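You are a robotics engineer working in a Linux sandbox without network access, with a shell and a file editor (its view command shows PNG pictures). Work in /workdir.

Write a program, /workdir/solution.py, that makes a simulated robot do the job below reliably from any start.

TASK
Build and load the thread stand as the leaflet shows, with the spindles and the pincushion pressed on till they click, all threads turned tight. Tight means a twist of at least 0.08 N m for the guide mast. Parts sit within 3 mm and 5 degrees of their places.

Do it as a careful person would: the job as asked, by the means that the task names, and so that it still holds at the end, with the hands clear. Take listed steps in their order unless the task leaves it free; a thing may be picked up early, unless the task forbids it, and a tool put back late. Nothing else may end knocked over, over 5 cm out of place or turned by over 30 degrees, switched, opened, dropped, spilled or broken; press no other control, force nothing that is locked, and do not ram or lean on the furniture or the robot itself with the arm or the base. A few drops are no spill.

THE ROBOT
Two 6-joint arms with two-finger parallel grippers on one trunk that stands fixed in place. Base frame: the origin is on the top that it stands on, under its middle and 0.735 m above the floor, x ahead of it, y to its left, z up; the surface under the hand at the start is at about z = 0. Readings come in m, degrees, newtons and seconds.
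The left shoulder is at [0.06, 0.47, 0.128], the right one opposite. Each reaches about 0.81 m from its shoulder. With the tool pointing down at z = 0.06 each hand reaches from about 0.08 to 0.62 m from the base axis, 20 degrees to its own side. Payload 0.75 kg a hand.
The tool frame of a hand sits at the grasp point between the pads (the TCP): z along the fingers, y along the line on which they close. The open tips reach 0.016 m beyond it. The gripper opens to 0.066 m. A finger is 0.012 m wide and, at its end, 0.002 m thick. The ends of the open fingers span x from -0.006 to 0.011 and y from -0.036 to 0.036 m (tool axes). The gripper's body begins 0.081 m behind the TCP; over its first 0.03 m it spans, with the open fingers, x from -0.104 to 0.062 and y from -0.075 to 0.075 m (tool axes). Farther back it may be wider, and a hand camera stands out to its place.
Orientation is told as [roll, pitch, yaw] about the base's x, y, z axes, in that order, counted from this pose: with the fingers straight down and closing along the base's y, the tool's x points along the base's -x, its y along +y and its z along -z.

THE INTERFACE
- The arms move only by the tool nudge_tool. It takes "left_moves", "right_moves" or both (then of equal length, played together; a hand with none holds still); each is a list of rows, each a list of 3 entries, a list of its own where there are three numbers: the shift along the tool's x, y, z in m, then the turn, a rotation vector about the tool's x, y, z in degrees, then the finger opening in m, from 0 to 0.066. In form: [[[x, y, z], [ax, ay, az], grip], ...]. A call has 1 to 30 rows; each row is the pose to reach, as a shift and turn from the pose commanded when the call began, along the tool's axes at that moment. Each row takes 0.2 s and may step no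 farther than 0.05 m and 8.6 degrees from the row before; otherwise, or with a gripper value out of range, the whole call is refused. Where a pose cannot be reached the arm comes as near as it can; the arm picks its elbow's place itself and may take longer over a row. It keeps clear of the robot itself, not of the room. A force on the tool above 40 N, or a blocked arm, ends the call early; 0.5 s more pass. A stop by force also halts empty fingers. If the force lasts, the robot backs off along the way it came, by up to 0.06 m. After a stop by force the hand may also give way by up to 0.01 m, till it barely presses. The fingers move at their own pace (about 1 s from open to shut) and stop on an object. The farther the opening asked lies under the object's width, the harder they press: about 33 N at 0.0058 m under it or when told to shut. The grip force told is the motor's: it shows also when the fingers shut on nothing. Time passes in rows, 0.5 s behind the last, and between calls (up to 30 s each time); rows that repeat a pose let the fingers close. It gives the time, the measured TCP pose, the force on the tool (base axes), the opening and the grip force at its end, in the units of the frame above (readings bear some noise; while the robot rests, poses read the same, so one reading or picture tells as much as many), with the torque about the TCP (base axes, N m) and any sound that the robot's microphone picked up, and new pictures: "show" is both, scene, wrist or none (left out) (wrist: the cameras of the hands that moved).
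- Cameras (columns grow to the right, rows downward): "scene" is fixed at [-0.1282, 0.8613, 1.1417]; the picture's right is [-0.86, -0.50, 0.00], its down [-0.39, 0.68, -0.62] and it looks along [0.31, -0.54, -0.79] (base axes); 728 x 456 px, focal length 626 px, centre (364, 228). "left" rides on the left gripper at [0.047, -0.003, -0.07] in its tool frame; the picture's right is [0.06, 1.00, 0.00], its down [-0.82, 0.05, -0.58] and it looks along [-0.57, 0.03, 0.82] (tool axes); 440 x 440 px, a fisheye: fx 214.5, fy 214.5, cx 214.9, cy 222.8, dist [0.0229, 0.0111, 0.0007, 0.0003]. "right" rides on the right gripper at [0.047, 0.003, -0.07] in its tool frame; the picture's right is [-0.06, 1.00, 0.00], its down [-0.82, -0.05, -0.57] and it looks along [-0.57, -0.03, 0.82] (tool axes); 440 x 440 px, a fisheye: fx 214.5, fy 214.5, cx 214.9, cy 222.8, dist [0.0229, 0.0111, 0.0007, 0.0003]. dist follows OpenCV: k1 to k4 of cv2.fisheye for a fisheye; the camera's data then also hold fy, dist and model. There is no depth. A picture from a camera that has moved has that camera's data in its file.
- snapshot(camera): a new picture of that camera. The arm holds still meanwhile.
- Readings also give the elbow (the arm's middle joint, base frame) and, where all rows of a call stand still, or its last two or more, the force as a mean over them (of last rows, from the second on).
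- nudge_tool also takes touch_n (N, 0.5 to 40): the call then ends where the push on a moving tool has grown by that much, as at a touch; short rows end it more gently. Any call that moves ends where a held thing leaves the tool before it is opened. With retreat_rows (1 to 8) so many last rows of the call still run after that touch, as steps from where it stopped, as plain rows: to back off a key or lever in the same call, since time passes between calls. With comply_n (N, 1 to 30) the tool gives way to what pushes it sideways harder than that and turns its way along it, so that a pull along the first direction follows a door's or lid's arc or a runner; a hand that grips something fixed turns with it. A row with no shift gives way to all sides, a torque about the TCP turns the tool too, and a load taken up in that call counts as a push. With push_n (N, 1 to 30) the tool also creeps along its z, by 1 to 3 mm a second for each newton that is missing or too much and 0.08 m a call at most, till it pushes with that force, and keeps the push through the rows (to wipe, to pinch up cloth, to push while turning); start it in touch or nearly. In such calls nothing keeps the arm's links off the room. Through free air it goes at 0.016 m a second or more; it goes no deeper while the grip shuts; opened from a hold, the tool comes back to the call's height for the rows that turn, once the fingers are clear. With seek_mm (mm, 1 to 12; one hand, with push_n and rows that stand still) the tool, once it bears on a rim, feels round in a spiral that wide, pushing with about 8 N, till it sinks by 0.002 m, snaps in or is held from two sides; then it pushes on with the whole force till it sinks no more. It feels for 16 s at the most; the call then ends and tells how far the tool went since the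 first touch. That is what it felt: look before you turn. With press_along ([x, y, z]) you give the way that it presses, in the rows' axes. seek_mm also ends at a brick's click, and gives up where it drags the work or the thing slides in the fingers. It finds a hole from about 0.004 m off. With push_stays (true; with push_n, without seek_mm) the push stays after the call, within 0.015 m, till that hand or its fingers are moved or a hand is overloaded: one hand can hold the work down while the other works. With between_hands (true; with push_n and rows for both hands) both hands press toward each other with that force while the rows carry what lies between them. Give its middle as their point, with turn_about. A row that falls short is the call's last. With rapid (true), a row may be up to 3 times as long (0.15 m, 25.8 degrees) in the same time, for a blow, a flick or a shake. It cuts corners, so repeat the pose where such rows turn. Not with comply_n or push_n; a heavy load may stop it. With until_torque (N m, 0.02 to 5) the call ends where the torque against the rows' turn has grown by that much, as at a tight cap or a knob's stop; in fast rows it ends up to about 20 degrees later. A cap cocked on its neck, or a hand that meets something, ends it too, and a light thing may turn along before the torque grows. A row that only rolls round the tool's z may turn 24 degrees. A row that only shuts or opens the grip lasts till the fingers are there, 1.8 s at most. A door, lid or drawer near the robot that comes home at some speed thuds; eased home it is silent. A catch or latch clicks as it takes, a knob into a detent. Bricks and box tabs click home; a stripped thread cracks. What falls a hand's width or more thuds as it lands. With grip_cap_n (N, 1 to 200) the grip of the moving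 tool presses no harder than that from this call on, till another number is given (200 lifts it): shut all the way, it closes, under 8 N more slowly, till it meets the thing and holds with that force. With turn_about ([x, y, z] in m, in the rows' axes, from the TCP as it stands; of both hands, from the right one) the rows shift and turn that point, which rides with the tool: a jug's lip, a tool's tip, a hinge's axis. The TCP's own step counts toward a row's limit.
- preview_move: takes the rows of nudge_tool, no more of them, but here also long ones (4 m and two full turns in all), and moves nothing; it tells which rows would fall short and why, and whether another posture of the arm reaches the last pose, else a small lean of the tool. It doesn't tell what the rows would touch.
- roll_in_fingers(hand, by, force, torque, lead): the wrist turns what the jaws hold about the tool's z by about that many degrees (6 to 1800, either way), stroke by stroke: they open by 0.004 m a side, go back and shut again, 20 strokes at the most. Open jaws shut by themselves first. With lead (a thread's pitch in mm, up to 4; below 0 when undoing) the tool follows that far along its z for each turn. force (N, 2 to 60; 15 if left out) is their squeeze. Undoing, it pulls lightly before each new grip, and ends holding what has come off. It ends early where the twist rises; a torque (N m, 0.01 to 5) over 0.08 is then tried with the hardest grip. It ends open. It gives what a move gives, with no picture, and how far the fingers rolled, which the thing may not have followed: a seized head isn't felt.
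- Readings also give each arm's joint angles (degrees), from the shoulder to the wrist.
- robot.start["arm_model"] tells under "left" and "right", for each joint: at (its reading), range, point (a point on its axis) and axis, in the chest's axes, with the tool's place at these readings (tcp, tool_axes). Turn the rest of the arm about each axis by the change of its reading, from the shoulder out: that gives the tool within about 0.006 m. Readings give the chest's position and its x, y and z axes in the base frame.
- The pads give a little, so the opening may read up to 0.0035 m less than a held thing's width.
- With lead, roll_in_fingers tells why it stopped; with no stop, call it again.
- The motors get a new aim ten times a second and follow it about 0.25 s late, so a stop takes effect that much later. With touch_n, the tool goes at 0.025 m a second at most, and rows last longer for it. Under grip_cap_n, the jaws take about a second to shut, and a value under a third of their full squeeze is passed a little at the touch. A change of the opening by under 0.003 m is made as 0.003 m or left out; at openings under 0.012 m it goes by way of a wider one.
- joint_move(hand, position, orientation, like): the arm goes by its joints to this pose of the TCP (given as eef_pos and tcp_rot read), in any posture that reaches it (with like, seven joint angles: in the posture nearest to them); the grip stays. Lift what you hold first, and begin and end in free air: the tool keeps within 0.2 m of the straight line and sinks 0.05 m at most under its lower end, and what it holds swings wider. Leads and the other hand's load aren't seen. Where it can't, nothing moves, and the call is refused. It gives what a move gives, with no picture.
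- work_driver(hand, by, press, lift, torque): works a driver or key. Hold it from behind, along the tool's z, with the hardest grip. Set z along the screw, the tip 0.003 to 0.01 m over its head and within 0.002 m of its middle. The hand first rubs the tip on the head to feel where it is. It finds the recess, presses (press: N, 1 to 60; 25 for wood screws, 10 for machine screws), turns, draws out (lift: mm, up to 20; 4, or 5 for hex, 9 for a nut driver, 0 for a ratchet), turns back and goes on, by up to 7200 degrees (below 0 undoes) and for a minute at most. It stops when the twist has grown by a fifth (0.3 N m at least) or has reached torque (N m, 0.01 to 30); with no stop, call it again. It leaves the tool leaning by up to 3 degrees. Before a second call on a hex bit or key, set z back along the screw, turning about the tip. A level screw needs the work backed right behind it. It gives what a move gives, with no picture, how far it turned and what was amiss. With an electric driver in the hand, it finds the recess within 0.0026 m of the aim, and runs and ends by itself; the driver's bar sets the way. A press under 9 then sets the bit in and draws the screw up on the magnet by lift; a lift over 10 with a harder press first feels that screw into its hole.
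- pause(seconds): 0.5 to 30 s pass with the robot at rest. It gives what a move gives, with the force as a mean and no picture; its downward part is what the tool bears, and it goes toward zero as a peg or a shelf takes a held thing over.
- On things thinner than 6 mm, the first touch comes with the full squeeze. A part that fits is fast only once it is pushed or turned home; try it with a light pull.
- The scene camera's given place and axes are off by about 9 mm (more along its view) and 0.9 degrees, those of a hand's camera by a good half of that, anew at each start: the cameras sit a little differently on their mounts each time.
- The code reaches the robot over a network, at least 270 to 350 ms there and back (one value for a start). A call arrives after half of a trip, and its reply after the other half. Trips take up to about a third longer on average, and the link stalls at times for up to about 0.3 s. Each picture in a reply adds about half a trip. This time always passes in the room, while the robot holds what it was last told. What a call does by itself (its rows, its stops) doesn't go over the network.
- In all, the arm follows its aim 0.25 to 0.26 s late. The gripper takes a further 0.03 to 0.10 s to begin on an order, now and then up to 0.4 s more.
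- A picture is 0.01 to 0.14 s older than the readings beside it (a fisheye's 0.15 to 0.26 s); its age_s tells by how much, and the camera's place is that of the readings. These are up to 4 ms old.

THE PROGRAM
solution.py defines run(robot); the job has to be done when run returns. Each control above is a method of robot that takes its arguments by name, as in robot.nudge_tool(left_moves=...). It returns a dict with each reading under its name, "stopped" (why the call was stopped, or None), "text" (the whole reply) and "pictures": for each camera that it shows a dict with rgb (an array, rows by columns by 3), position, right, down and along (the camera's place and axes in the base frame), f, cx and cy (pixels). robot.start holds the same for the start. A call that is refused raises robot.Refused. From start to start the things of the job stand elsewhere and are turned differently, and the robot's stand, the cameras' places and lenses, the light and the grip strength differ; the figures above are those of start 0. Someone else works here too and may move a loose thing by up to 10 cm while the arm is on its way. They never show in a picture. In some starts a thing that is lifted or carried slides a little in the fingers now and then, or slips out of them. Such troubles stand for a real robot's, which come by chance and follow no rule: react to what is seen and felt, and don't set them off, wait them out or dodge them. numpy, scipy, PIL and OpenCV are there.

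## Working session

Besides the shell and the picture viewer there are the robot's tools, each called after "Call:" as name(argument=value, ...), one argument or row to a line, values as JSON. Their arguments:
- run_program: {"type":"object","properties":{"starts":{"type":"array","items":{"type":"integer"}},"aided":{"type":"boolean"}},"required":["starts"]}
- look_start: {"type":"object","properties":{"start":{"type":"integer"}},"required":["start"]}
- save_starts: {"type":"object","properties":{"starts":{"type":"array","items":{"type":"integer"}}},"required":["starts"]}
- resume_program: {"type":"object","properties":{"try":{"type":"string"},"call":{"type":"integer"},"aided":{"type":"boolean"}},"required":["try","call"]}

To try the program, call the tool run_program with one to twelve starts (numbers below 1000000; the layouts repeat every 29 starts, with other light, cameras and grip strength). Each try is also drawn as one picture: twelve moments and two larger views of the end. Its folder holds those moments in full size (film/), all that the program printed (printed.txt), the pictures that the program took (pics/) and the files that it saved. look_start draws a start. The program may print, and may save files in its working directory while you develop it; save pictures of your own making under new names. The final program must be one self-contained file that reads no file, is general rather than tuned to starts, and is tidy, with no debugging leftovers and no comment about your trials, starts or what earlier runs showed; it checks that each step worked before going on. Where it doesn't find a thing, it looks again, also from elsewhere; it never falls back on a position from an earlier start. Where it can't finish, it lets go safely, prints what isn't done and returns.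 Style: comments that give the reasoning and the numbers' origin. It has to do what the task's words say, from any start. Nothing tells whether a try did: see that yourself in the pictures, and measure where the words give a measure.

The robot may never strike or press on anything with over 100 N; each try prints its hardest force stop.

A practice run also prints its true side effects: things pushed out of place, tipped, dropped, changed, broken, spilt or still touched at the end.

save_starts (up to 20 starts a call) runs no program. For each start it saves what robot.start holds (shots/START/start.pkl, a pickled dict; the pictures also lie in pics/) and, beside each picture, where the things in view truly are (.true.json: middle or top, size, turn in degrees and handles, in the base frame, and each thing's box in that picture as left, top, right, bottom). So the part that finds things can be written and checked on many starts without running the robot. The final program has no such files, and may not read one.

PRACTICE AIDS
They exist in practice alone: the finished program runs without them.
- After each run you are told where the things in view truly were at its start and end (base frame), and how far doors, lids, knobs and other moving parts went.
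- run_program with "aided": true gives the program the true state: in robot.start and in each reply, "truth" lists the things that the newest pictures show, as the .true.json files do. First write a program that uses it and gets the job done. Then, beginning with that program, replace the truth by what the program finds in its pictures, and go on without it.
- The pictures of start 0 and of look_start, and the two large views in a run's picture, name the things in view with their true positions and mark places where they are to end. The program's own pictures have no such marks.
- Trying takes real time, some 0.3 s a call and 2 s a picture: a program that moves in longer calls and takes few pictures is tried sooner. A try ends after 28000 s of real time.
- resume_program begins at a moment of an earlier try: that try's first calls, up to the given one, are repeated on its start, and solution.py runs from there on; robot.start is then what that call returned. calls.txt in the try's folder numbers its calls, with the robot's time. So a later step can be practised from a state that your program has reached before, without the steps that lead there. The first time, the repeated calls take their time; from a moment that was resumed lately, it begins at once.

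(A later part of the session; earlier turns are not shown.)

```bash
cd /workdir && cat src/p9_job.py
```

```text
# ----------------------------------------------------------------------------
# The job, in the leaflet's order.
# ----------------------------------------------------------------------------
# place: where the part's foot ends on the plate; entry: how far over that it first meets what
# it goes on; dip: from how much deeper it is surely on that; catch: how far off it may be
# to slide on, from the bores' clearance and the chamfers.
Step = namedtuple("Step", "kind place entry dip catch")
SPINDLE_DEPTH, SPINDLE_HEIGHT, MAST_SHOULDER = 0.010, 0.080, 0.136
STEPS = ([Step(MAST, stud, 0.009, 0.0022, 0.0009) for stud in STUDS]
         + [Step(CUSHION, PEG, 0.009, 0.003, 0.0009)]
         + [Step(SPINDLE, hole - SPINDLE_DEPTH * UP, SPINDLE_DEPTH, 0.0035, 0.0009) for hole in HOLES]
         + [Step(HOLDER, hole, SPINDLE_HEIGHT, 0.0045, 0.0012) for hole in HOLES]
         + [Step(cone, hole + 0.003 * UP, SPINDLE_HEIGHT - 0.003, 0.005, 0.004) for cone, hole in zip(CONES, HOLES)]
         + [Step(bobbin, pin, 0.016, 0.0045, 0.0009) for bobbin, pin in zip(BOBBINS, PINS)]
         + [Step(BAR, np.mean(STUDS, 0) + MAST_SHOULDER * UP, 0.013, 0.009, 0.0012)])
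CLICKING = [number for number, step in enumerate(STEPS) if step.kind in (CUSHION, SPINDLE)]
ATTEMPTS, PECKS = 10, 20
TIGHT = 0.1  # N m; the task asks for 0.08, and the reading is good to a few hundredths
THREAD_PITCH = 0.001  # the studs are M6
THREAD_TURN = 1400 * DEG  # a mast starts on its thread 4 mm over the plate; what stops it sooner is not its seat
STROKE = 150 * DEG  # to either side of the last joint's middle


class Builder(Handler):
    def __init__(self, robot):
        super().__init__(robot)
        self.plate_lost = False
        self.mounted = {}  # by the number of its step, each part that was let go in its place
        self.screwed = {}  # likewise, how far each mast has been turned
        self.done = set()  # the steps whose result was heard, felt or seen

    def call(self, name, **arguments):
        """A snap tells that the part under the working hand went home, a pop that it came loose again."""
        reply = super().call(name, **arguments)
        for sound in re.findall("snap|click|pop", str(reply.get("heard"))):
            number = min(CLICKING, key=lambda number: min(
                norm((arm.tool[:3, 3] - self.goal(STEPS[number]).where[:3, 3])[:2]) for arm in self.arms.values()))
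            (self.done.discard if sound == "pop" else self.done.add)(number)
        return reply

    def goal(self, step):
        return Goal(self.scene.plate.pose @ pose(step.place), step.entry + 0.035, FINE_SPAN)

    # The base.

    def sight_plate(self, arm):
        """A view of the base; raise if that has gone."""
        view = self.see(arm)
        if view.faces_plate and not view.shows_plate:
            self.calibration.doubt("plate", 0.008, 0.05)
            if not self.learn(view):
                self.plate_lost = True
                raise Trouble("the base is no longer where it was")
        return view

    def seek_plate(self):
        """Look at the base from several sides. If it has been moved, it is still about the same way round."""
        views, middle, last = [], self.scene.plate.middle, yaw_of(self.scene.plate.pose)
        for offset in ((0, 0.08), (0, -0.08), (0.1, 0), (0, 0.2), (0, -0.2), (-0.1, 0)):
            views += filter(None, [self.see_point(middle + [*offset, 0], views)])
            if len(views) >= 3 and sum(view.shows_plate for view in views) < 2:
                x, y, yaw = plate_place(views)
                self.calibration.doubt("plate", 0.012, 0.05, (x, y, last + wrap(2 * (yaw - last)) / 2))
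                self.scene.update()
                for view in views:
                    self.learn(view, 0.75)
            if sum(view.shows_plate for view in views) >= 2:
                self.plate_lost = False
                return
        raise Trouble("the base isn't found")

    def arrange_plate(self):
        """Slide the base, with the way cleared first, till the left hand reaches both studs."""
        for _ in range(12):
            if awkwardness(self.scene, self.scene.plate.pose) < 1:
                return
            slide = best_slide(self.scene)
            self.note("slide to", slide.path[-1][:2, 3] / MM, yaw_of(slide.path[-1]) / DEG, [t.kind.name for t in slide.blockers], awkwardness(self.scene, slide.path[-1]))
            for thing in slide.blockers:
                self.set_aside(thing, "left", [Thing(PLATE, where) for where in slide.path])
            self.slide(slide)
        raise Trouble("the base doesn't stay where it is slid to")

    def slide(self, slide):
        plate = self.scene.plate
        for hand, (width, hold) in slide.grips.items():
            arm = self.use(hand) if hand == "left" else self.arms[hand]
            arm.grip = width + PICK_GAP
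            self.travel(arm, shifted(plate.pose @ hold, 0.06 * UP))
            self.sight_plate(arm)
            self.move(arm, shifted(plate.pose @ hold, 0.02 * UP), 0.009)
            self.sight_plate(arm)
            self.settle(arm, plate.pose @ hold)
            self.note("handle", hand, arm.miss(plate.pose @ hold) / MM)
        for hand, (width, _) in slide.grips.items():
            self.arms[hand].set_grip(0)
        held = all(self.arms[hand].width > 0.4 * width for hand, (width, _) in slide.grips.items())
        if held:
            start, end = plate.pose, slide.path[-1]
            count = 2 + int(norm(end[:3, 3] - start[:3, 3]) / 0.006 + abs(wrap(yaw_of(end) - yaw_of(start))) / (2.5 * DEG))
            holds = {hand: inverse(start) @ arm.tool for hand, arm in self.arms.items()}
            self.follow({hand: [where @ hold for where in plate_path(start, end, count)[1:] + [end]] for hand, hold in holds.items()})
            # The two hands tell where the base has got to.
            before, after = (np.array([apply(where, PAD) for where in tools])[:, :2]
                             for tools in (holds.values(), [arm.tool for arm in self.arms.values()]))
            yaw = np.angle(complex(*(after[0] - after[1])) / complex(*(before[0] - before[1])))
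            self.calibration.doubt("plate", 0.005, 0.05, (*(after.mean(0) - about_z(yaw)[:2, :2] @ before.mean(0)), yaw))
            self.scene.update()
        for hand, (width, _) in slide.grips.items():
            self.let_go(self.arms[hand], width + PICK_GAP, 0.06)
        for arm in self.arms.values():
            self.sight_plate(arm)
        self.note("slid", plate.pose[:2, 3] / MM, yaw_of(plate.pose) / DEG, held)

    # Mounting a part.

    def fetch(self, step):
        """Take a part for this step in a hold in which it can be mounted; one that no hand can
        take so is first set down upright, or handed on by way of the table."""
        for hops in range(5):
            things, goal = self.scene.loose(step.kind), self.goal(step)
            if not things:
                raise Trouble(f"no {step.kind.name} is found")
            move = min((best_move(self.scene, thing, [goal]) for thing in things), key=lambda move: move.cost)
            ideal, hand = min((cost + place_station(self.scene, hand, things[0], hold, goal)[0], hand)
                              for hand in SIDE for cost, hold in holds_of(step.kind, range(-40, 41, 10)))
            self.note("fetch", step.kind.name, move.hand, "%.1f/%.1f" % (move.cost, ideal))
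            if move.cost < ideal + 3 + 3 * hops:
                return self.pick(move)
            if not np.isfinite(ideal):
                break
            self.set_aside(min(things, key=lambda thing: thing.tilt), hand)
        raise Trouble(f"no hand can bring the {step.kind.name} to its place")

    def thread_on(self, arm, number):
        """Bring the load over its stud, hole or pin and onto it. The gears' play, which no reading
        shows, is as large as the bores' clearance. So the part is set down gently, and each time
        that it meets a rim, again a little farther out along a spiral."""
        load, kind, step, tool, unseen = arm.load, arm.load.kind, STEPS[number], None, 0

        def aimed(peck, height):
            radius, angle = 0.55 * step.catch * np.sqrt(peck), 137.5 * DEG * peck
            aim = flat_pose(radius * np.cos(angle), radius * np.sin(angle), 3 * radius * np.sin(1.7 * angle), step.entry + height)
            return turned_like(kind, self.goal(step).where @ aim, inverse(load.in_hand), tool)

        for peck in range(PECKS):
            if tool is None:
                if kind in RODS:
                    self.inspect(arm)
                tool = self.carry(arm, self.goal(step))
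                view = self.sight_plate(arm)
                if kind not in RODS:
                    self.sight_load(arm, view)
            self.move(arm, aimed(peck, 0.016), 0.005)
            view = self.sight_plate(arm)
            if kind in RODS and self.shifted_in_hand(arm, view):
                tool = None
                continue
            unseen = 0 if kind in RODS or self.sight_load(arm, view, bumped=peck > 0) else unseen + 1
            if unseen > 2:
                raise Trouble(f"the {kind.name} can't be made out in the {arm.hand} hand")
            foot = load.in_hand[:3, 3]
            self.move(arm, arm.poised(aimed(peck, 0), foot, 0.005), 0.004)
            self.sight_plate(arm)
            sunk = self.creep_down(arm, aimed(peck, 0), foot, step.dip + 0.003, step.catch / 3, not kind.round)
            if kind is not MAST and 0.0015 < sunk < step.dip:  # friction may be holding it on a chamfer
                arm.bear(5, foot)
                sunk = arm.miss(aimed(peck, 0), foot)[2]
                arm.bear(0)
            self.note("peck", kind.name, peck, (inverse(self.goal(step).where) @ arm.tool @ load.in_hand)[:2, 3] / MM, "sunk %.1f" % (sunk / MM), arm.force)
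            if sunk > step.dip:
                return
            self.lift(arm, 0.022)
            if kind in RODS and peck % 5 == 4:
                tool = None
        raise Trouble(f"the {kind.name} doesn't go on")

    def screw(self, arm, number):
        """Turn a mast that the hand holds on the wrist's axis, stroke by stroke. Once it bears,
        it is turned on till the pads slip on it, which they do at about 0.2 N m."""
        for _ in range(12):
            angle = arm.roll_to(STROKE)
            bears = "torque" in (arm.roll(angle, THREAD_PITCH * angle / (2 * np.pi), until_torque=TIGHT)["stopped"] or "")
            self.screwed[number] += angle - arm.roll_to(STROKE)
            self.note("stroke", "%.0f" % (self.screwed[number] / DEG), bears, arm.width)
            arm.set_grip(MAST.width + RELEASE_GAP)
            arm.roll(arm.roll_to(-STROKE))
            arm.set_grip(0)
            if arm.width < MAST.width - 0.002:  # it is at the pads' edge
                break
            if bears:
                twists = [arm.roll(25 * DEG, step=8 * DEG)[arm.hand + "_wrist_torque"][2] for _ in range(4)]
                self.screwed[number] += 100 * DEG
                self.note("twists", twists)
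                if sorted(np.abs(twists))[-2] > TIGHT and self.screwed[number] > THREAD_TURN and arm.width > MAST.width - 0.002:
                    self.done.add(number)
                    break
        arm.set_grip(MAST.width + RELEASE_GAP)
        self.lift(arm, 0.07)
        self.calibration.doubt("plate", 0.004, 0.02)
        self.sight_plate(arm)

    def press(self, arm, number, point, forces):
        """Push ever harder till it clicks, or till the hand sinks with no click."""
        top = arm.tool[2, 3]
        for force in forces:
            if number not in self.done and arm.tool[2, 3] > top - 0.007:
                arm.bear(force, point)
                self.note("press", force, "%.1f" % ((top - arm.tool[2, 3]) / MM), arm.force, number in self.done)

    def seat(self, number, thing):
        """Enter a part as being in its place."""
        thing.carrier, thing.seat = self.scene.plate, pose(STEPS[number].place)
        self.mounted[number], self.screwed[number] = thing, 0.0
        self.scene.things = self.scene.without(thing) + [thing]
        self.scene.update()

    def mount(self, number):
        step, kind = STEPS[number], STEPS[number].kind
        arm = next((arm for arm in self.arms.values() if arm.load), None) or self.fetch(step)
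        self.thread_on(arm, number)
        thing, foot = arm.load, arm.load.in_hand[:3, 3]
        home = shifted(arm.tool, (self.goal(step).where[2, 3] - apply(arm.tool, foot)[2]) * UP)
        # A holder fits so closely that the hand would pry the spindle loose; it slides down by itself.
        if kind not in (MAST, HOLDER):
            if arm.miss(home)[2] < -0.02:
                arm.line(shifted(home, 0.007 * UP), 0.004, touch_n=14)
            if arm.miss(home)[2] > -0.02:
                self.creep_down(arm, home, foot, 0.003, np.inf)
            if number in CLICKING:
                self.press(arm, number, foot, (8, 12, 16, 20))
            if arm.miss(home)[2] < -0.008 and number not in self.done:
                raise Trouble(f"the {kind.name} sticks on its way down")
        self.note("down", kind.name, arm.miss(home) / MM, arm.force)
        if kind is MAST:
            arm.bear(3, foot)
        if kind is MAST and thing.in_hand[2, 2] < -np.cos(5 * DEG):
            arm.load = None
            self.seat(number, thing)
            self.screw(arm, number)
        else:
            self.let_go(arm, kind.width + RELEASE_GAP, 0.07)
            self.calibration.doubt("plate", 0.001, 0.005)
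            self.seat(number, thing)
        return arm

    def reach_for(self, thing, holds, opening):
        """Bring the better hand close over a mounted part; gives it and its pose at one of the holds."""
        tools = np.vstack([spun(thing.kind, thing.pose) @ hold for hold in holds])
        cost, index, hand = min((*best_station(self.scene, hand, tools, opening, 0.05, self.scene.without(thing), limit=FINE_SPAN), hand)
                                for hand in SIDE)
        if not np.isfinite(cost):
            raise Trouble(f"no hand reaches the {thing.kind.name}")
        arm, hold = self.use(hand), inverse(thing.pose) @ tools[index]
        arm.grip = max(opening, 0.03)
        self.travel(arm, shifted(thing.pose @ hold, 0.05 * UP))
        for height in (0.025, 0.012):
            views = views_of(thing.middle, [self.sight_plate(arm)], self.scene.without(thing))
            # Till it is fast, it may lean in its seat.
            where, merit = fit_pose(thing.kind, views, thing.pose, 0.0012, 0.0005, 1.5 * DEG)
            self.note("reach", thing.kind.name, (apply(where, 2 * thing.kind.middle) - apply(thing.pose, 2 * thing.kind.middle)) / MM, "%.2f" % merit)
            grip = apply(hold, PAD) * UP
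            tool = shifted(thing.pose @ hold, (merit > SURE) * (apply(where, grip) - apply(thing.pose, grip)) * [1, 1, 0])
            self.move(arm, shifted(tool, height * UP), 0.005)
        return arm, tool

    def press_on_top(self, number):
        """Press with the shut fingertips, as a part that needs more than their friction slides in them."""
        thing = self.mounted[number]
        arm, tool = self.reach_for(thing, [holding(2 * thing.kind.middle[2], lean * DEG, TIPS) for lean in (0, 15, -15)], 0.0)
        arm.set_grip(0)
        self.settle(arm, shifted(tool, 0.002 * UP), TIPS, 0.008, 0.0005)
        self.press(arm, number, TIPS, (8, 13, 18, 23, 28, 33))
        arm.bear(0)
        self.lift(arm, 0.04)

    def confirm(self, number, views):
        """Raise unless a part is seen in its place; while there is doubt, it is looked at from other sides.
        Its height shows only in its size, and so less well."""
        thing = self.mounted[number]
        for more in (True, True, False):
            near = views_of(thing.middle, views, self.scene.without(thing))
            where, merit = fit_pose(thing.kind, near, thing.pose, 0.0008, 0.0015, 0.7 * DEG, 0 if thing.kind.round else 0.3 * DEG)
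            self.note("seated", thing.kind.name, (where[:3, 3] - thing.pose[:3, 3]) / MM, "%.2f" % merit)
            if DEBUG and near: DEBUG("picture", near[0], where, thing.kind)
            if merit > SURE and norm((where[:3, 3] - thing.pose[:3, 3]) * [1, 1, 0.4]) < 0.003:
                return
            views = views + list(filter(None, [self.see_point(thing.middle, views)] if more else []))
        self.scene.forget(self.mounted.pop(number))
        self.lost_at = thing.middle
        raise Trouble(f"the {thing.kind.name} isn't in its place")

    def advance(self, number):
        """Do what is still to be done of a step."""
        kind, arm = STEPS[number].kind, min(self.arms.values(), key=lambda arm: arm.tool[2, 3])
        if number not in self.mounted:
            if kind is MAST and not self.loads():
                self.arrange_plate()
            arm = self.mount(number)
        if number in self.done:
            return
        thing = self.mounted[number]
        if kind is MAST:
            arm, tool = self.reach_for(thing, [hold for _, hold in holds_of(MAST, [0])], 0.03)
            self.settle(arm, tool)
            arm.set_grip(0)
            self.screw(arm, number)
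        elif number in CLICKING:
            self.press_on_top(number)
        if number in self.done:
            return
        self.confirm(number, [self.sight_plate(arm)])
        if kind is MAST or number in CLICKING:
            raise Trouble(f"the {kind.name} isn't fast")
        self.done.add(number)

    def back_off(self):
        """Get the hands up from whatever they are near."""
        for arm in self.arms.values():
            if arm.load is None:
                arm.set_grip(min(arm.width + PICK_GAP, OPEN))
            points = placed([arm.tool], bulk(arm.width, arm.load))[0]
            near = [thing.points[:, 2].max() for thing in self.scene.things if thing.kind not in (POST, EASEL)
                    and thing.distance(points).min() < 0.006]
            rise = max(near, default=MAT_TOP) + 0.015 - points[:, 2].min()
            if rise > 0:
                self.lift(arm, max(0.01, rise))

    def recover(self, number):
        """Find again what is lost, and put down a part that is of no use for the step as it is held."""
        step, lost_at = STEPS[number], self.lost_at
        self.back_off()
        if self.plate_lost:
            self.seek_plate()
        for arm in self.arms.values():
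            if arm.load and (arm.load.kind is not step.kind or not np.isfinite(self.station(arm, self.goal(step))[0])):
                self.stow(arm)
        # A part that was lost over its place may have fallen into it.
        if (self.missing(step.kind) > 0 and number not in self.mounted and lost_at is not None
                and norm((lost_at - self.goal(step).where[:3, 3])[:2]) < 0.04):
            self.seat(number, Thing(step.kind, None))
            with contextlib.suppress(Trouble):
                self.confirm(number, [])
        self.search(near=lost_at)

    def next_step(self):
        """The first step that is not done; but a rod in the hand, which can't stand by itself, goes first."""
        waiting = sorted(set(range(len(STEPS))) - self.done)
        rods = [arm.load.kind for arm in self.arms.values() if arm.load and arm.load.kind in RODS]
        return next((number for number in waiting if STEPS[number].kind in rods and number not in self.mounted), waiting[0])

    def build(self):
        failures, upset = [0] * len(STEPS), False
        while len(self.done) < len(STEPS):
            number = self.next_step()
            try:
                if upset or any(load.kind is not STEPS[number].kind for load in self.loads()):
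                    self.recover(number)
                upset, self.scene.retries = False, failures[number]
                self.advance(number)
                if DEBUG: DEBUG("step", self, number)
            except Trouble as trouble:
                print(f"{STEPS[number].kind.name}: {trouble}")
                self.note("TROUBLE", trouble)
                if DEBUG: DEBUG("trouble", self, number)
                failures[number], upset = failures[number] + 1, True
                if failures[number] == ATTEMPTS:
                    raise

    def clear_hands(self):
        with contextlib.suppress(Trouble):
            self.back_off()
        for arm in self.arms.values():
            with contextlib.suppress(Trouble):
                if arm.load:
                    self.stow(arm)
                self.rest(arm)


def run(robot):
    builder = Builder(robot)
    try:
        builder.search(builder.survey())
        builder.build()
        print("The thread stand is built and loaded.")
    except Trouble as trouble:
        print(f"Given up: {trouble}. Not done:",
              ", ".join(step.kind.name for number, step in enumerate(STEPS) if number not in builder.done))
    builder.clear_hands()
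```

```bash
cd /workdir && cat src/p8_handling.py
```

```text
# ----------------------------------------------------------------------------
# Looking round, taking parts and putting them down.
# ----------------------------------------------------------------------------
# For the left hand, and mirrored for the right: x, y, z in m, yaw and lean in degrees. The
# first looks lie over all that can stand on the table; the resting hand is out of the other's way.
FIRST_LOOK = (0.27, 0.20, 0.22, 0, 25)
SURVEY = [(0.30, 0.10, 0.22, -40, 0), (0.22, 0.10, 0.21, -70, -10), (0.37, 0.12, 0.21, -15, 10),
          (0.38, 0.30, 0.22, 10, 5), (0.43, 0.43, 0.22, 20, 10), (0.28, 0.36, 0.23, -50, -15)]
REST = (0.34, 0.36, 0.26, 0, 0)
# Where to look, one after the other, for a part that the first looks don't show.
SEARCH_POINTS = [np.array([x, y, 0.02]) for x in (0.2, 0.39, 0.58) for y in (-0.45, -0.25, -0.05, 0.15, 0.33, 0.5)]
# The coloured parts come first, as they can then be left out when the pale ones are sought.
PARTS = {RACK: 1, BAR: 1, CONES[0]: 1, CONES[2]: 1, CUSHION: 1, CONES[1]: 1, BOBBINS[0]: 1, BOBBINS[2]: 1,
         BOBBINS[1]: 1, HOLDER: 3, MAST: 2, SPINDLE: 3}


def posture(hand, x, y, z, yaw, lean):
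    return pose((x, SIDE[hand] * y, z), tool_axes(SIDE[hand] * yaw * DEG, lean * DEG))


def play_in_hand(kind):
    """How far a part may sit otherwise in the hand than meant, as a twist about the pads. They fix
    where it is between them, but it can shift along them and swing about the line on which they close."""
    return np.r_[0.0012, 0.0003, 0.0015, 0.4 * DEG, 0.8 * DEG, (0.01 if kind.round else 0.4) * DEG]


def slid(in_hand, twist):
    return pose(PAD) @ from_twist(twist) @ pose(-PAD) @ in_hand


def track(load, view, camera, bumped):
    """Correct the pose of a part in the hand, and tell whether it is recognised. It is taken to have
    moved only if that explains clearly more of its edges. From one camera a slide and a swing can look
    alike; but its weight makes it slide down, and a bump makes it swing."""
    outline, back = any_shade(load.kind.outline), inverse(camera)

    def fit_near(start, doubt, handicap):
        factor = np.linalg.cholesky(doubt)
        fit = fit_outlines([(view, outline)], lambda z: [back @ slid(start, factor @ z)], 6)
        return (fit.found[0] / (fit.seen[0] + 3) - handicap, slid(start, factor @ fit.z),
                factor @ np.linalg.inv(fit.weight) @ factor.T)

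    play = np.diag(play_in_hand(load.kind)) ** 2
    options = [fit_near(load.in_hand, load.doubt + 0.1**2 * play + np.diag([0, 0, 0, 0, bumped * 0.3 * DEG, 0]) ** 2, 0)]
    if options[0][0] < 0.85:
        down = unit(-view.tool[2, :3] * [1, 0, 1])
        aside, sunk = MM * np.mgrid[-4:4.1, -8:22.1].reshape(2, -1)
        shifts, leads = aside[:, None] * np.cross(EY, down) + sunk[:, None] * down, []
        for angle in DEG * np.r_[-40:-10:3, -10:10, 10:41:3]:
            swung = slid(load.in_hand, np.r_[0, 0, 0, angle * EY])
            poses = np.tile(swung, (len(shifts), 1, 1))
            poses[:, :3, 3] += shifts
            oddness = (0.02 * np.log1p(abs(angle) / DEG) * (0.7 if bumped else 2) + 15 * abs(aside)
                       + 0.02 * np.log1p(abs(sunk) / MM) * np.where(bumped | (sunk < 0), 2.5, 0.7))
            merits = rough_merits(view, back @ poses, outline(apply(inverse(swung), camera[:3, 3]))) - 0.7 * oddness
            leads.append((merits.max(), poses[merits.argmax()], oddness[merits.argmax()]))
        options += [fit_near(start, load.doubt + 0.4**2 * play + np.diag([0, 0, 0, 0, DEG, 0]) ** 2, 0.04 + oddness)
                    for _, start, oddness in sorted(leads, key=lambda lead: -lead[0])[:3]]
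    merit, where, doubt = max(options, key=lambda option: option[0])
    if DEBUG: DEBUG("note", "in hand", load.kind.name, (to_twist(pose(-PAD) @ where @ inverse(load.in_hand) @ pose(PAD)) * [1e3, 1e3, 1e3, 57, 57, 57]).round(1), "%.2f %.2f" % (options[0][0], merit))
    if merit > 0.42:
        load.in_hand, load.doubt = where, doubt
    return merit > 0.42


class Handler(Rig):
    def __init__(self, robot):
        super().__init__(robot)
        self.scene = Scene(self.calibration)
        self.racked = list(RACK_SLOTS)
        self.lost_at = None  # where the part that went missing last was

    # Moving.

    def other(self, arm):
        return self.arms["left" if arm.hand == "right" else "right"]

    def check(self, arm, stopped=None):
        """Raise if the last move was stopped, or if the load is no longer between the fingers."""
        if arm.load is not None and arm.width < 0.4 * arm.load.kind.width:
            name, arm.load, self.lost_at = arm.load.kind.name, None, arm.tool[:3, 3]
            raise Trouble(f"the {name} slipped out of the {arm.hand} hand")
        if stopped:
            raise Trouble(f"the {arm.hand} hand was stopped: {stopped}")

    def travel(self, arm, goal):
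        things, arm.jitter = self.scene.things + [Thing(HAND, self.other(arm).tool)], np.eye(4)
        self.check(arm, arm.follow(route(self.scene, arm, goal, things) + [goal]))

    def move(self, arm, goal, step):
        self.check(arm, arm.line(goal, step))

    def lift(self, arm, rise):
        self.move(arm, shifted(arm.tool, rise * UP), 0.008)

    def creep_down(self, arm, goal, point, depth, within=0.001, spin=False):
        """Creep till a point of the tool is right over where it is at the goal, and then down through
        there to this depth, or till it meets something. Gives the depth that it got to."""
        behind, forces, centred = 0.0, [arm.force[2]], False  # behind: by how much it has failed to sink as told
        for count in range(50):
            miss, turned = arm.miss(goal, point), spin * yaw_of(goal @ inverse(arm.tool))
            off = norm(miss[:2]) + 0.11 * abs(turned) + 1e-6  # only the bar can be turned amiss; its holes are 0.11 m out
            centred = centred or behind > 0.001 or miss[2] > -0.0022 and off < within * (1 + count / 20)
            # The vertical force reads steadily to about 1 N as long as the hand keeps sinking.
            meets = arm.force[2] > (np.median(forces) + 2.5 if behind > 0.001 else max(forces[0], 0) + 12)
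            if centred and miss[2] > depth or behind > 0.0028 or meets:
                break
            sink = 0.0008 if centred else np.clip(-miss[2] - 0.0016, -0.0008, 0.0013)
            # Farther down, a chamfer may be guiding it, so only a large offset is worked against.
            gain = 0.7 * (1 if not centred or miss[2] < -0.0008 else max(0, 1 - 0.0012 / off))
            forces.append(arm.force[2])
            self.check(arm, arm.creep(point, np.r_[gain * np.clip(miss[:2], -0.002, 0.002), -sink], gain * turned))
            behind = max(0.0, behind + sink - (arm.miss(goal, point)[2] - miss[2])) * (miss[2] > -0.004)
            if DEBUG: DEBUG("learn", "creep", arm.miss(goal, point) / MM, "behind %.1f" % (behind / MM), centred, arm.force)
        return arm.miss(goal, point)[2]

    def settle(self, arm, goal, point=PAD, depth=-0.0005, within=0.001):
        """Come down to a pose, the last 5 mm by creeping."""
        self.move(arm, arm.poised(goal, point, 0.005), 0.005)
        return self.creep_down(arm, goal, point, depth, within)

    def rest(self, arm):
        goal = posture(arm.hand, *REST)
        if norm(arm.miss(goal)) > 0.04:
            self.travel(arm, goal)

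    def use(self, hand):
        self.rest(self.other(self.arms[hand]))
        return self.arms[hand]

    # Looking.

    def loads(self):
        return [Thing(arm.load.kind, arm.tool @ arm.load.in_hand) for arm in self.arms.values() if arm.load]

    def learn(self, view, share=0.5):
        """Let a view improve the calibration by the mat and the plate, or else by one of them.
        Tells whether it shows the plate where that is taken to be."""
        self.calibration.locate(view)
        clear = masked(view, self.loads() + [thing for thing in self.scene.things if thing.kind not in (PLATE, POST, FOOT)])
        shown = (self.calibration.learn(clear, ["mat", "plate"], share) or self.calibration.learn(clear, ["plate"], 0.8)
                 or self.calibration.learn(clear, ["mat"], share))
        view.jitter = clear.jitter
        self.calibration.locate(view)
        self.scene.update()
        plate = self.scene.plate.pose
        edges = plate_outline(apply(inverse(plate), view.camera[:3, 3]))
        view.faces_plate = clear.shows(view.pixels(apply(plate, edges[:, :3]))).sum() > 18
        view.shows_plate = "plate" in shown
        return view.shows_plate

    def see(self, arm):
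        view = self.look(arm.hand)
        self.learn(view)
        arm.jitter = view.jitter
        return view

    def see_point(self, point, earlier=()):
        """A view of a point by the empty hand that is best placed for it, or None."""
        options = [(*viewpoint(self.scene, hand, point, earlier), hand) for hand, arm in self.arms.items() if not arm.load]
        cost, tool, hand = min(options, key=lambda option: option[0] + 2 * norm(self.arms[option[2]].tool[:3, 3] - point))
        if not np.isfinite(cost):
            return None
        arm = self.use(hand)
        arm.grip = OPEN
        self.travel(arm, tool)
        return self.see(arm)

    def survey(self):
        """Calibrate both arms, and find the mat, the base and the easel."""
        views = []
        self.move(self.arms["right"], posture("right", *REST), 0.04)
        for hand, arm in self.arms.items():
            for yaw in (0, -25, 25):  # the fingers have to stand out against what lies behind them
                self.move(arm, posture(hand, *FIRST_LOOK) @ pose(rotation=about_z(yaw * DEG)), 0.04)
                fingers = []
                for opening in (0.025, 0.045, OPEN):
                    arm.set_grip(opening)
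                    fingers.append(self.look(hand))
                if self.calibration.learn_mount(fingers):
                    break
            views.append(fingers[-1])
            for numbers in SURVEY:
                self.move(arm, posture(hand, *numbers), 0.04)
                views.append(self.look(hand))
            self.move(arm, posture(hand, *REST), 0.04)
        self.orient(views)
        return views

    def orient(self, views):
        """The mat alone gives a rough calibration, good enough to find the base. As one of its edges
        can be mistaken, the filter then starts again with both, till the views agree."""
        calibration, fresh = self.calibration, copy.deepcopy(self.calibration)
        guess = best_rectangle(from_above(views, MAT_TOP, darkness)[0], MAT_HALF, 0.05, DEG * np.arange(-99, -80, 3))
        calibration.doubt("mat", 0.02, 0.03, guess)
        for view in views:
            calibration.learn(view, ["mat"], 0.7)
        # The mat is grey, so it tells each camera's colour cast.
        grid = apply(self.scene.mat, np.mgrid[-1:1:20j, -1:1:20j, 0:1].reshape(3, -1).T * np.r_[MAT_HALF, 0])
        for view in views:
            calibration.locate(view)
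        for hand, white in self.white.items():
            greys = np.vstack([view.colours(view.pixels(grid))[view.shows(view.pixels(grid))] for view in views if view.hand == hand])
            white[:] = np.median(greys / (greys.mean(1, keepdims=True) + 1e-3), 0)
        guesses = calibration.state[calibration.FLAT["mat"]], plate_place(views)
        self.scene.things.append(self.scene.plate)
        for attempt in range(4):
            calibration.state, calibration.covariance = fresh.state.copy(), fresh.covariance.copy()
            for name, guess in zip(("mat", "plate"), guesses):
                calibration.doubt(name, 0.012, 0.04, guess)
            for view in views:
                view.jitter = np.eye(4)
            shown = [view.hand for view in views[attempt:] + views[:attempt] if self.learn(view, 0.7)]
            self.note("orient", attempt, shown.count("left"), shown.count("right"))
            if min(shown.count(hand) for hand in SIDE) >= 3:
                break
        else:
            raise Trouble("the views don't agree on where the mat and the base are")
        for view in views:
            calibration.locate(view)
        self.scene.things.append(Thing(EASEL, easel_pose(views, self.scene.mat)))

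    def missing(self, kind):
        return PARTS[kind] - len(self.scene.all(kind)) - sum(bool(arm.load and arm.load.kind is kind) for arm in self.arms.values())

    def take_stock(self, views):
        """Enter the missing parts that the views show; gives places where others may be."""
        hints = []
        for kind in PARTS:
            for merit, where in self.scene.find(kind, views, self.missing(kind)) if self.missing(kind) > 0 else ():
                thing = Thing(kind, where)
                self.note("found", kind.name, thing.middle / MM, "tilt %.0f merit %.2f" % (thing.tilt / DEG, merit))
                if merit < SURE:
                    hints += [thing.middle] * bool(merit > 0.6 * SURE)
                    continue
                self.scene.things.append(thing)
                for post_kind, x in self.racked if kind is RACK else ():
                    self.scene.things.append(Thing(post_kind, None))
                    self.scene.things[-1].carrier, self.scene.things[-1].seat = thing, pose((x, 0, RACK_FLOOR))
                self.scene.update()
        return hints

    def search(self, views=(), near=None):
        """Look round till all parts are known: first near where one was lost, then at what
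        might be one, then all over the table, where the least has been seen first."""
        views, points, tried = list(views), list(SEARCH_POINTS), []
        hints = self.take_stock(views) if views else [] if near is None else [np.r_[near[:2], 0.02]]
        while any(self.missing(kind) > 0 for kind in PARTS) and points:
            hints = [hint for hint in hints if sum(norm(hint - other) < 0.03 for other in tried) < 1]
            if near is None:
                points.sort(key=lambda point: -min([norm((view.camera[:3, 3] - point)[:2]) for view in views], default=0) - point[0] - self.search_bias(point))
            else:
                points.sort(key=lambda point: norm(point - near))
            tried.append(hints[0] if hints and len(tried) < 2 * (len(SEARCH_POINTS) - len(points)) + 3 else points.pop(0))
            view = self.see_point(tried[-1], views)
            if view is not None:
                views.append(view)
                hints = self.take_stock(views)

    def search_bias(self, point):
        """The parts of a kind lie together: the pale ones to the left, the coloured to the right."""
        return 0.5 * any(self.missing(kind) > 0 and (point[1] > 0.1) == (kind in (HOLDER, BAR, RACK)) for kind in PARTS)

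    def sight(self, arm, thing):
        """Look at a loose part from where the hand is and correct its pose; raise if it is gone."""
        view, anchor = self.see(arm), thing.carrier or thing
        clear = masked(view, self.loads() + [post for post in self.scene.things if post.carrier is anchor])
        views = [clear] if anchor.kind is RACK else views_of(thing.middle, [clear], self.scene.without(thing))
        merit, where = self.scene.identify(anchor.kind, views, anchor.middle[:2], 0.004, yaw_of(anchor.pose), anchor.pose)
        self.note("sight", anchor.kind.name, (apply(where, anchor.kind.middle) - anchor.middle) / MM, "tilt %.0f merit %.2f" % (angle_between(where[:3, 2], UP) / DEG, merit))
        if DEBUG and views: DEBUG("picture", views[0], where, anchor.kind)
        # To be believed at the very place where it is expected, it needn't show so clearly.
        if merit < SURE - 0.1 * (norm(apply(where, anchor.kind.middle) - anchor.middle) < 0.003):
            self.scene.forget(anchor)
            self.lost_at = anchor.middle
            raise Trouble(f"the {anchor.kind.name} is no longer where it was")
        anchor.pose = where
        self.scene.update()
        return view

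    def sight_load(self, arm, view, bumped=False):
        """Correct the pose of the part in a hand; tells whether the view shows it."""
        load, view = arm.load, masked(view, [])
        near = apply(load.in_hand, load.kind.points)
        view.cover(apply(view.tool, near[near[:, 2] < PAD[2]]), free=1)  # the fingers lie behind that end
        shown = track(load, view, self.calibration.camera_in_tool(arm.hand), bumped)
        if DEBUG: DEBUG("picture", view, view.tool @ load.in_hand, load.kind)
        return shown

    def inspect(self, arm):
        """Measure how a rod sits in the hand. It is a mirror, so its foot shows only against the white table."""
        self.use(arm.hand)
        for tool in itertools.islice(backdrops(self.scene, arm), 3):
            self.travel(arm, tool)
            if self.sight_load(arm, self.see(arm), bumped=True):
                return
        raise Trouble(f"the {arm.load.kind.name} can't be made out in the {arm.hand} hand")

    def shifted_in_hand(self, arm, view):
        """Whether the top of a rod, which is near the camera and always shows well, has moved in the picture."""
        trial, view = copy.copy(arm.load), masked(view, [])
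        points = apply(trial.in_hand, trial.kind.points)
        view.cover(apply(view.tool, points[points[:, 2] > 0]))
        view.cover(apply(view.tool, points[points[:, 2] < -0.01]), free=1)
        if not track(trial, view, self.calibration.camera_in_tool(arm.hand), True):
            return True
        tops = [view.pixels(apply(view.tool @ load.in_hand, 2 * load.kind.middle)) for load in (trial, arm.load)]
        self.note("top moved %.1f px" % norm(tops[0] - tops[1]))
        return norm(tops[0] - tops[1]) > 1.5

    # Taking and putting down.

    def pick(self, move):
        arm, thing, kind = self.use(move.hand), move.thing, move.thing.kind
        tool = pick_station(self.scene, arm.hand, thing, move.hold)[1]
        arm.grip, rise, planned = pick_opening(thing), pick_rise(thing), tool
        self.travel(arm, shifted(tool, rise * UP))
        for last in (False, True):
            self.sight(arm, thing)
            tool = turned_like(kind, thing.pose, move.hold, tool)
            if norm(tool[:3, 3] - planned[:3, 3]) > 0.012 or norm(to_twist(inverse(tool) @ planned)[3:]) > 12 * DEG:
                self.move(arm, shifted(planned, rise * UP), 0.012)
                raise Trouble(f"the {kind.name} lies otherwise than it seemed")
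            self.settle(arm, tool) if last else self.move(arm, shifted(tool, 0.02 * UP), 0.009)
        self.note("pick", kind.name, arm.hand, arm.miss(tool, PAD) / MM, "lean %.0f" % (angle_between(tool[:3, 2], -UP) / DEG))
        if norm(arm.miss(tool, PAD)) < 0.005:
            arm.set_grip(0)
        if not -0.0035 < arm.width - kind.width < 0.004:
            width = arm.width
            self.let_go(arm, pick_opening(thing), rise)
            raise Trouble(f"the fingers met {width / MM:.0f} mm instead of the {kind.name}")
        # The pads have drawn the part to their middle and its axis into their plane.
        in_hand = inverse(arm.tool) @ thing.pose
        grip = apply(in_hand, apply(move.hold, PAD) * UP)
        rotation = turn_onto(in_hand[:3, 2], in_hand[:3, 2] * [1, 0, 1]) @ in_hand[:3, :3]
        if not kind.round:
            rotation = turn_onto(rotation[:, 1], np.sign(rotation[1, 1]) * EY) @ rotation
        thing.in_hand = pose(grip * [1, 0, 1], rotation) @ pose(-apply(move.hold, PAD) * UP)
        thing.doubt = np.diag(play_in_hand(kind)) ** 2
        if thing.carrier is not None and thing.carrier.kind is RACK:
            self.racked.remove((kind, thing.seat[0, 3]))
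        thing.carrier, arm.load = None, thing
        self.scene.forget(thing)
        self.lift(arm, rise)
        if kind not in RODS:
            self.sight_load(arm, self.see(arm))
        return arm

    def let_go(self, arm, opening, rise):
        """Open the fingers where they are and draw the hand up."""
        arm.bear(0)
        arm.set_grip(opening)
        thing, arm.load = arm.load, None
        if thing is not None:
            thing.pose = arm.tool @ thing.in_hand
            self.scene.things.append(thing)
        self.lift(arm, rise)

    def station(self, arm, goal):
        """The cost and the tool's pose for setting the load down at a goal."""
        raised = goal._replace(where=shifted(goal.where, 0.002 * UP))  # a slide in the fingers may have used up the tips' room
        return place_station(self.scene, arm.hand, arm.load, inverse(arm.load.in_hand), raised)

    def carry(self, arm, goal):
        """Bring the load over its goal; gives the tool's pose at the goal."""
        cost, tool = self.station(arm, goal)
        if not np.isfinite(cost):
            raise Trouble(f"the {arm.load.kind.name} is held so that it can't be put in its place")
        self.travel(self.use(arm.hand), shifted(tool, goal.rise * UP))
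        return tool

    def put_down(self, arm, goal):
        thing = arm.load
        tool = self.carry(arm, goal)
        for last in (False, True):
            self.sight_load(arm, self.see(arm))
            where = self.scene.rested(thing.kind, apply(goal.where, thing.kind.middle)[:2], goal.where[:3, :3])
            tool = turned_like(thing.kind, where, inverse(thing.in_hand), tool)
            self.settle(arm, tool, PAD, 0.006, 0.003) if last else self.move(arm, shifted(tool, 0.02 * UP), 0.009)
        self.note("put down", thing.kind.name, arm.miss(tool) / MM)
        self.let_go(arm, pick_opening(thing), goal.rise)
        thing.pose = self.scene.rested(thing.kind, thing.middle[:2], goal.where[:3, :3])
        self.sight(arm, thing)

    def stow(self, arm):
        """Put down what a hand holds, in the steadiest way that its hold allows."""
        thing = arm.load
        thing.pose = arm.tool @ thing.in_hand
        for tilt in sorted([0.0, *thing.kind.rests], reverse=thing.kind in RODS):
            goals, costs = free_spots(self.scene, thing, tilt, {arm.hand}, ())
            costs = [cost + self.station(arm, goal)[0] for cost, goal in zip(costs, goals)]
            if np.isfinite(costs).any():
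                return self.put_down(arm, goals[np.argmin(costs)])
        raise Trouble(f"the {arm.hand} hand finds no place to put down the {thing.kind.name}")

    def set_aside(self, thing, hand, keep_out=()):
        """Put a part upright, or nearer to that, where this hand can take it well."""
        # One that is upside down is first let go a little short of lying on its side.
        move = NO_MOVE
        for tilt in [0.0] * (thing.tilt < 135 * DEG) + [rest + 17 * DEG for rest in thing.kind.rests[:1] if thing.tilt > 50 * DEG]:
            for hands in ({hand}, set(SIDE)) if move is NO_MOVE else ():
                if move.cost > 5:
                    spots = free_spots(self.scene, thing, tilt, hands, keep_out)
                    move = min(move, best_move(self.scene, thing, *spots), key=lambda move: move.cost)
        if move is NO_MOVE:
            raise Trouble(f"no hand can move the {thing.kind.name}")
        self.note("aside", thing.kind.name, move.hand, thing.middle / MM, move.goal.where[:3, 3] / MM, "%.1f" % move.cost)
        self.put_down(self.pick(move), move.goal)

    def note(self, *words):
        self.robot.note(*words)
```

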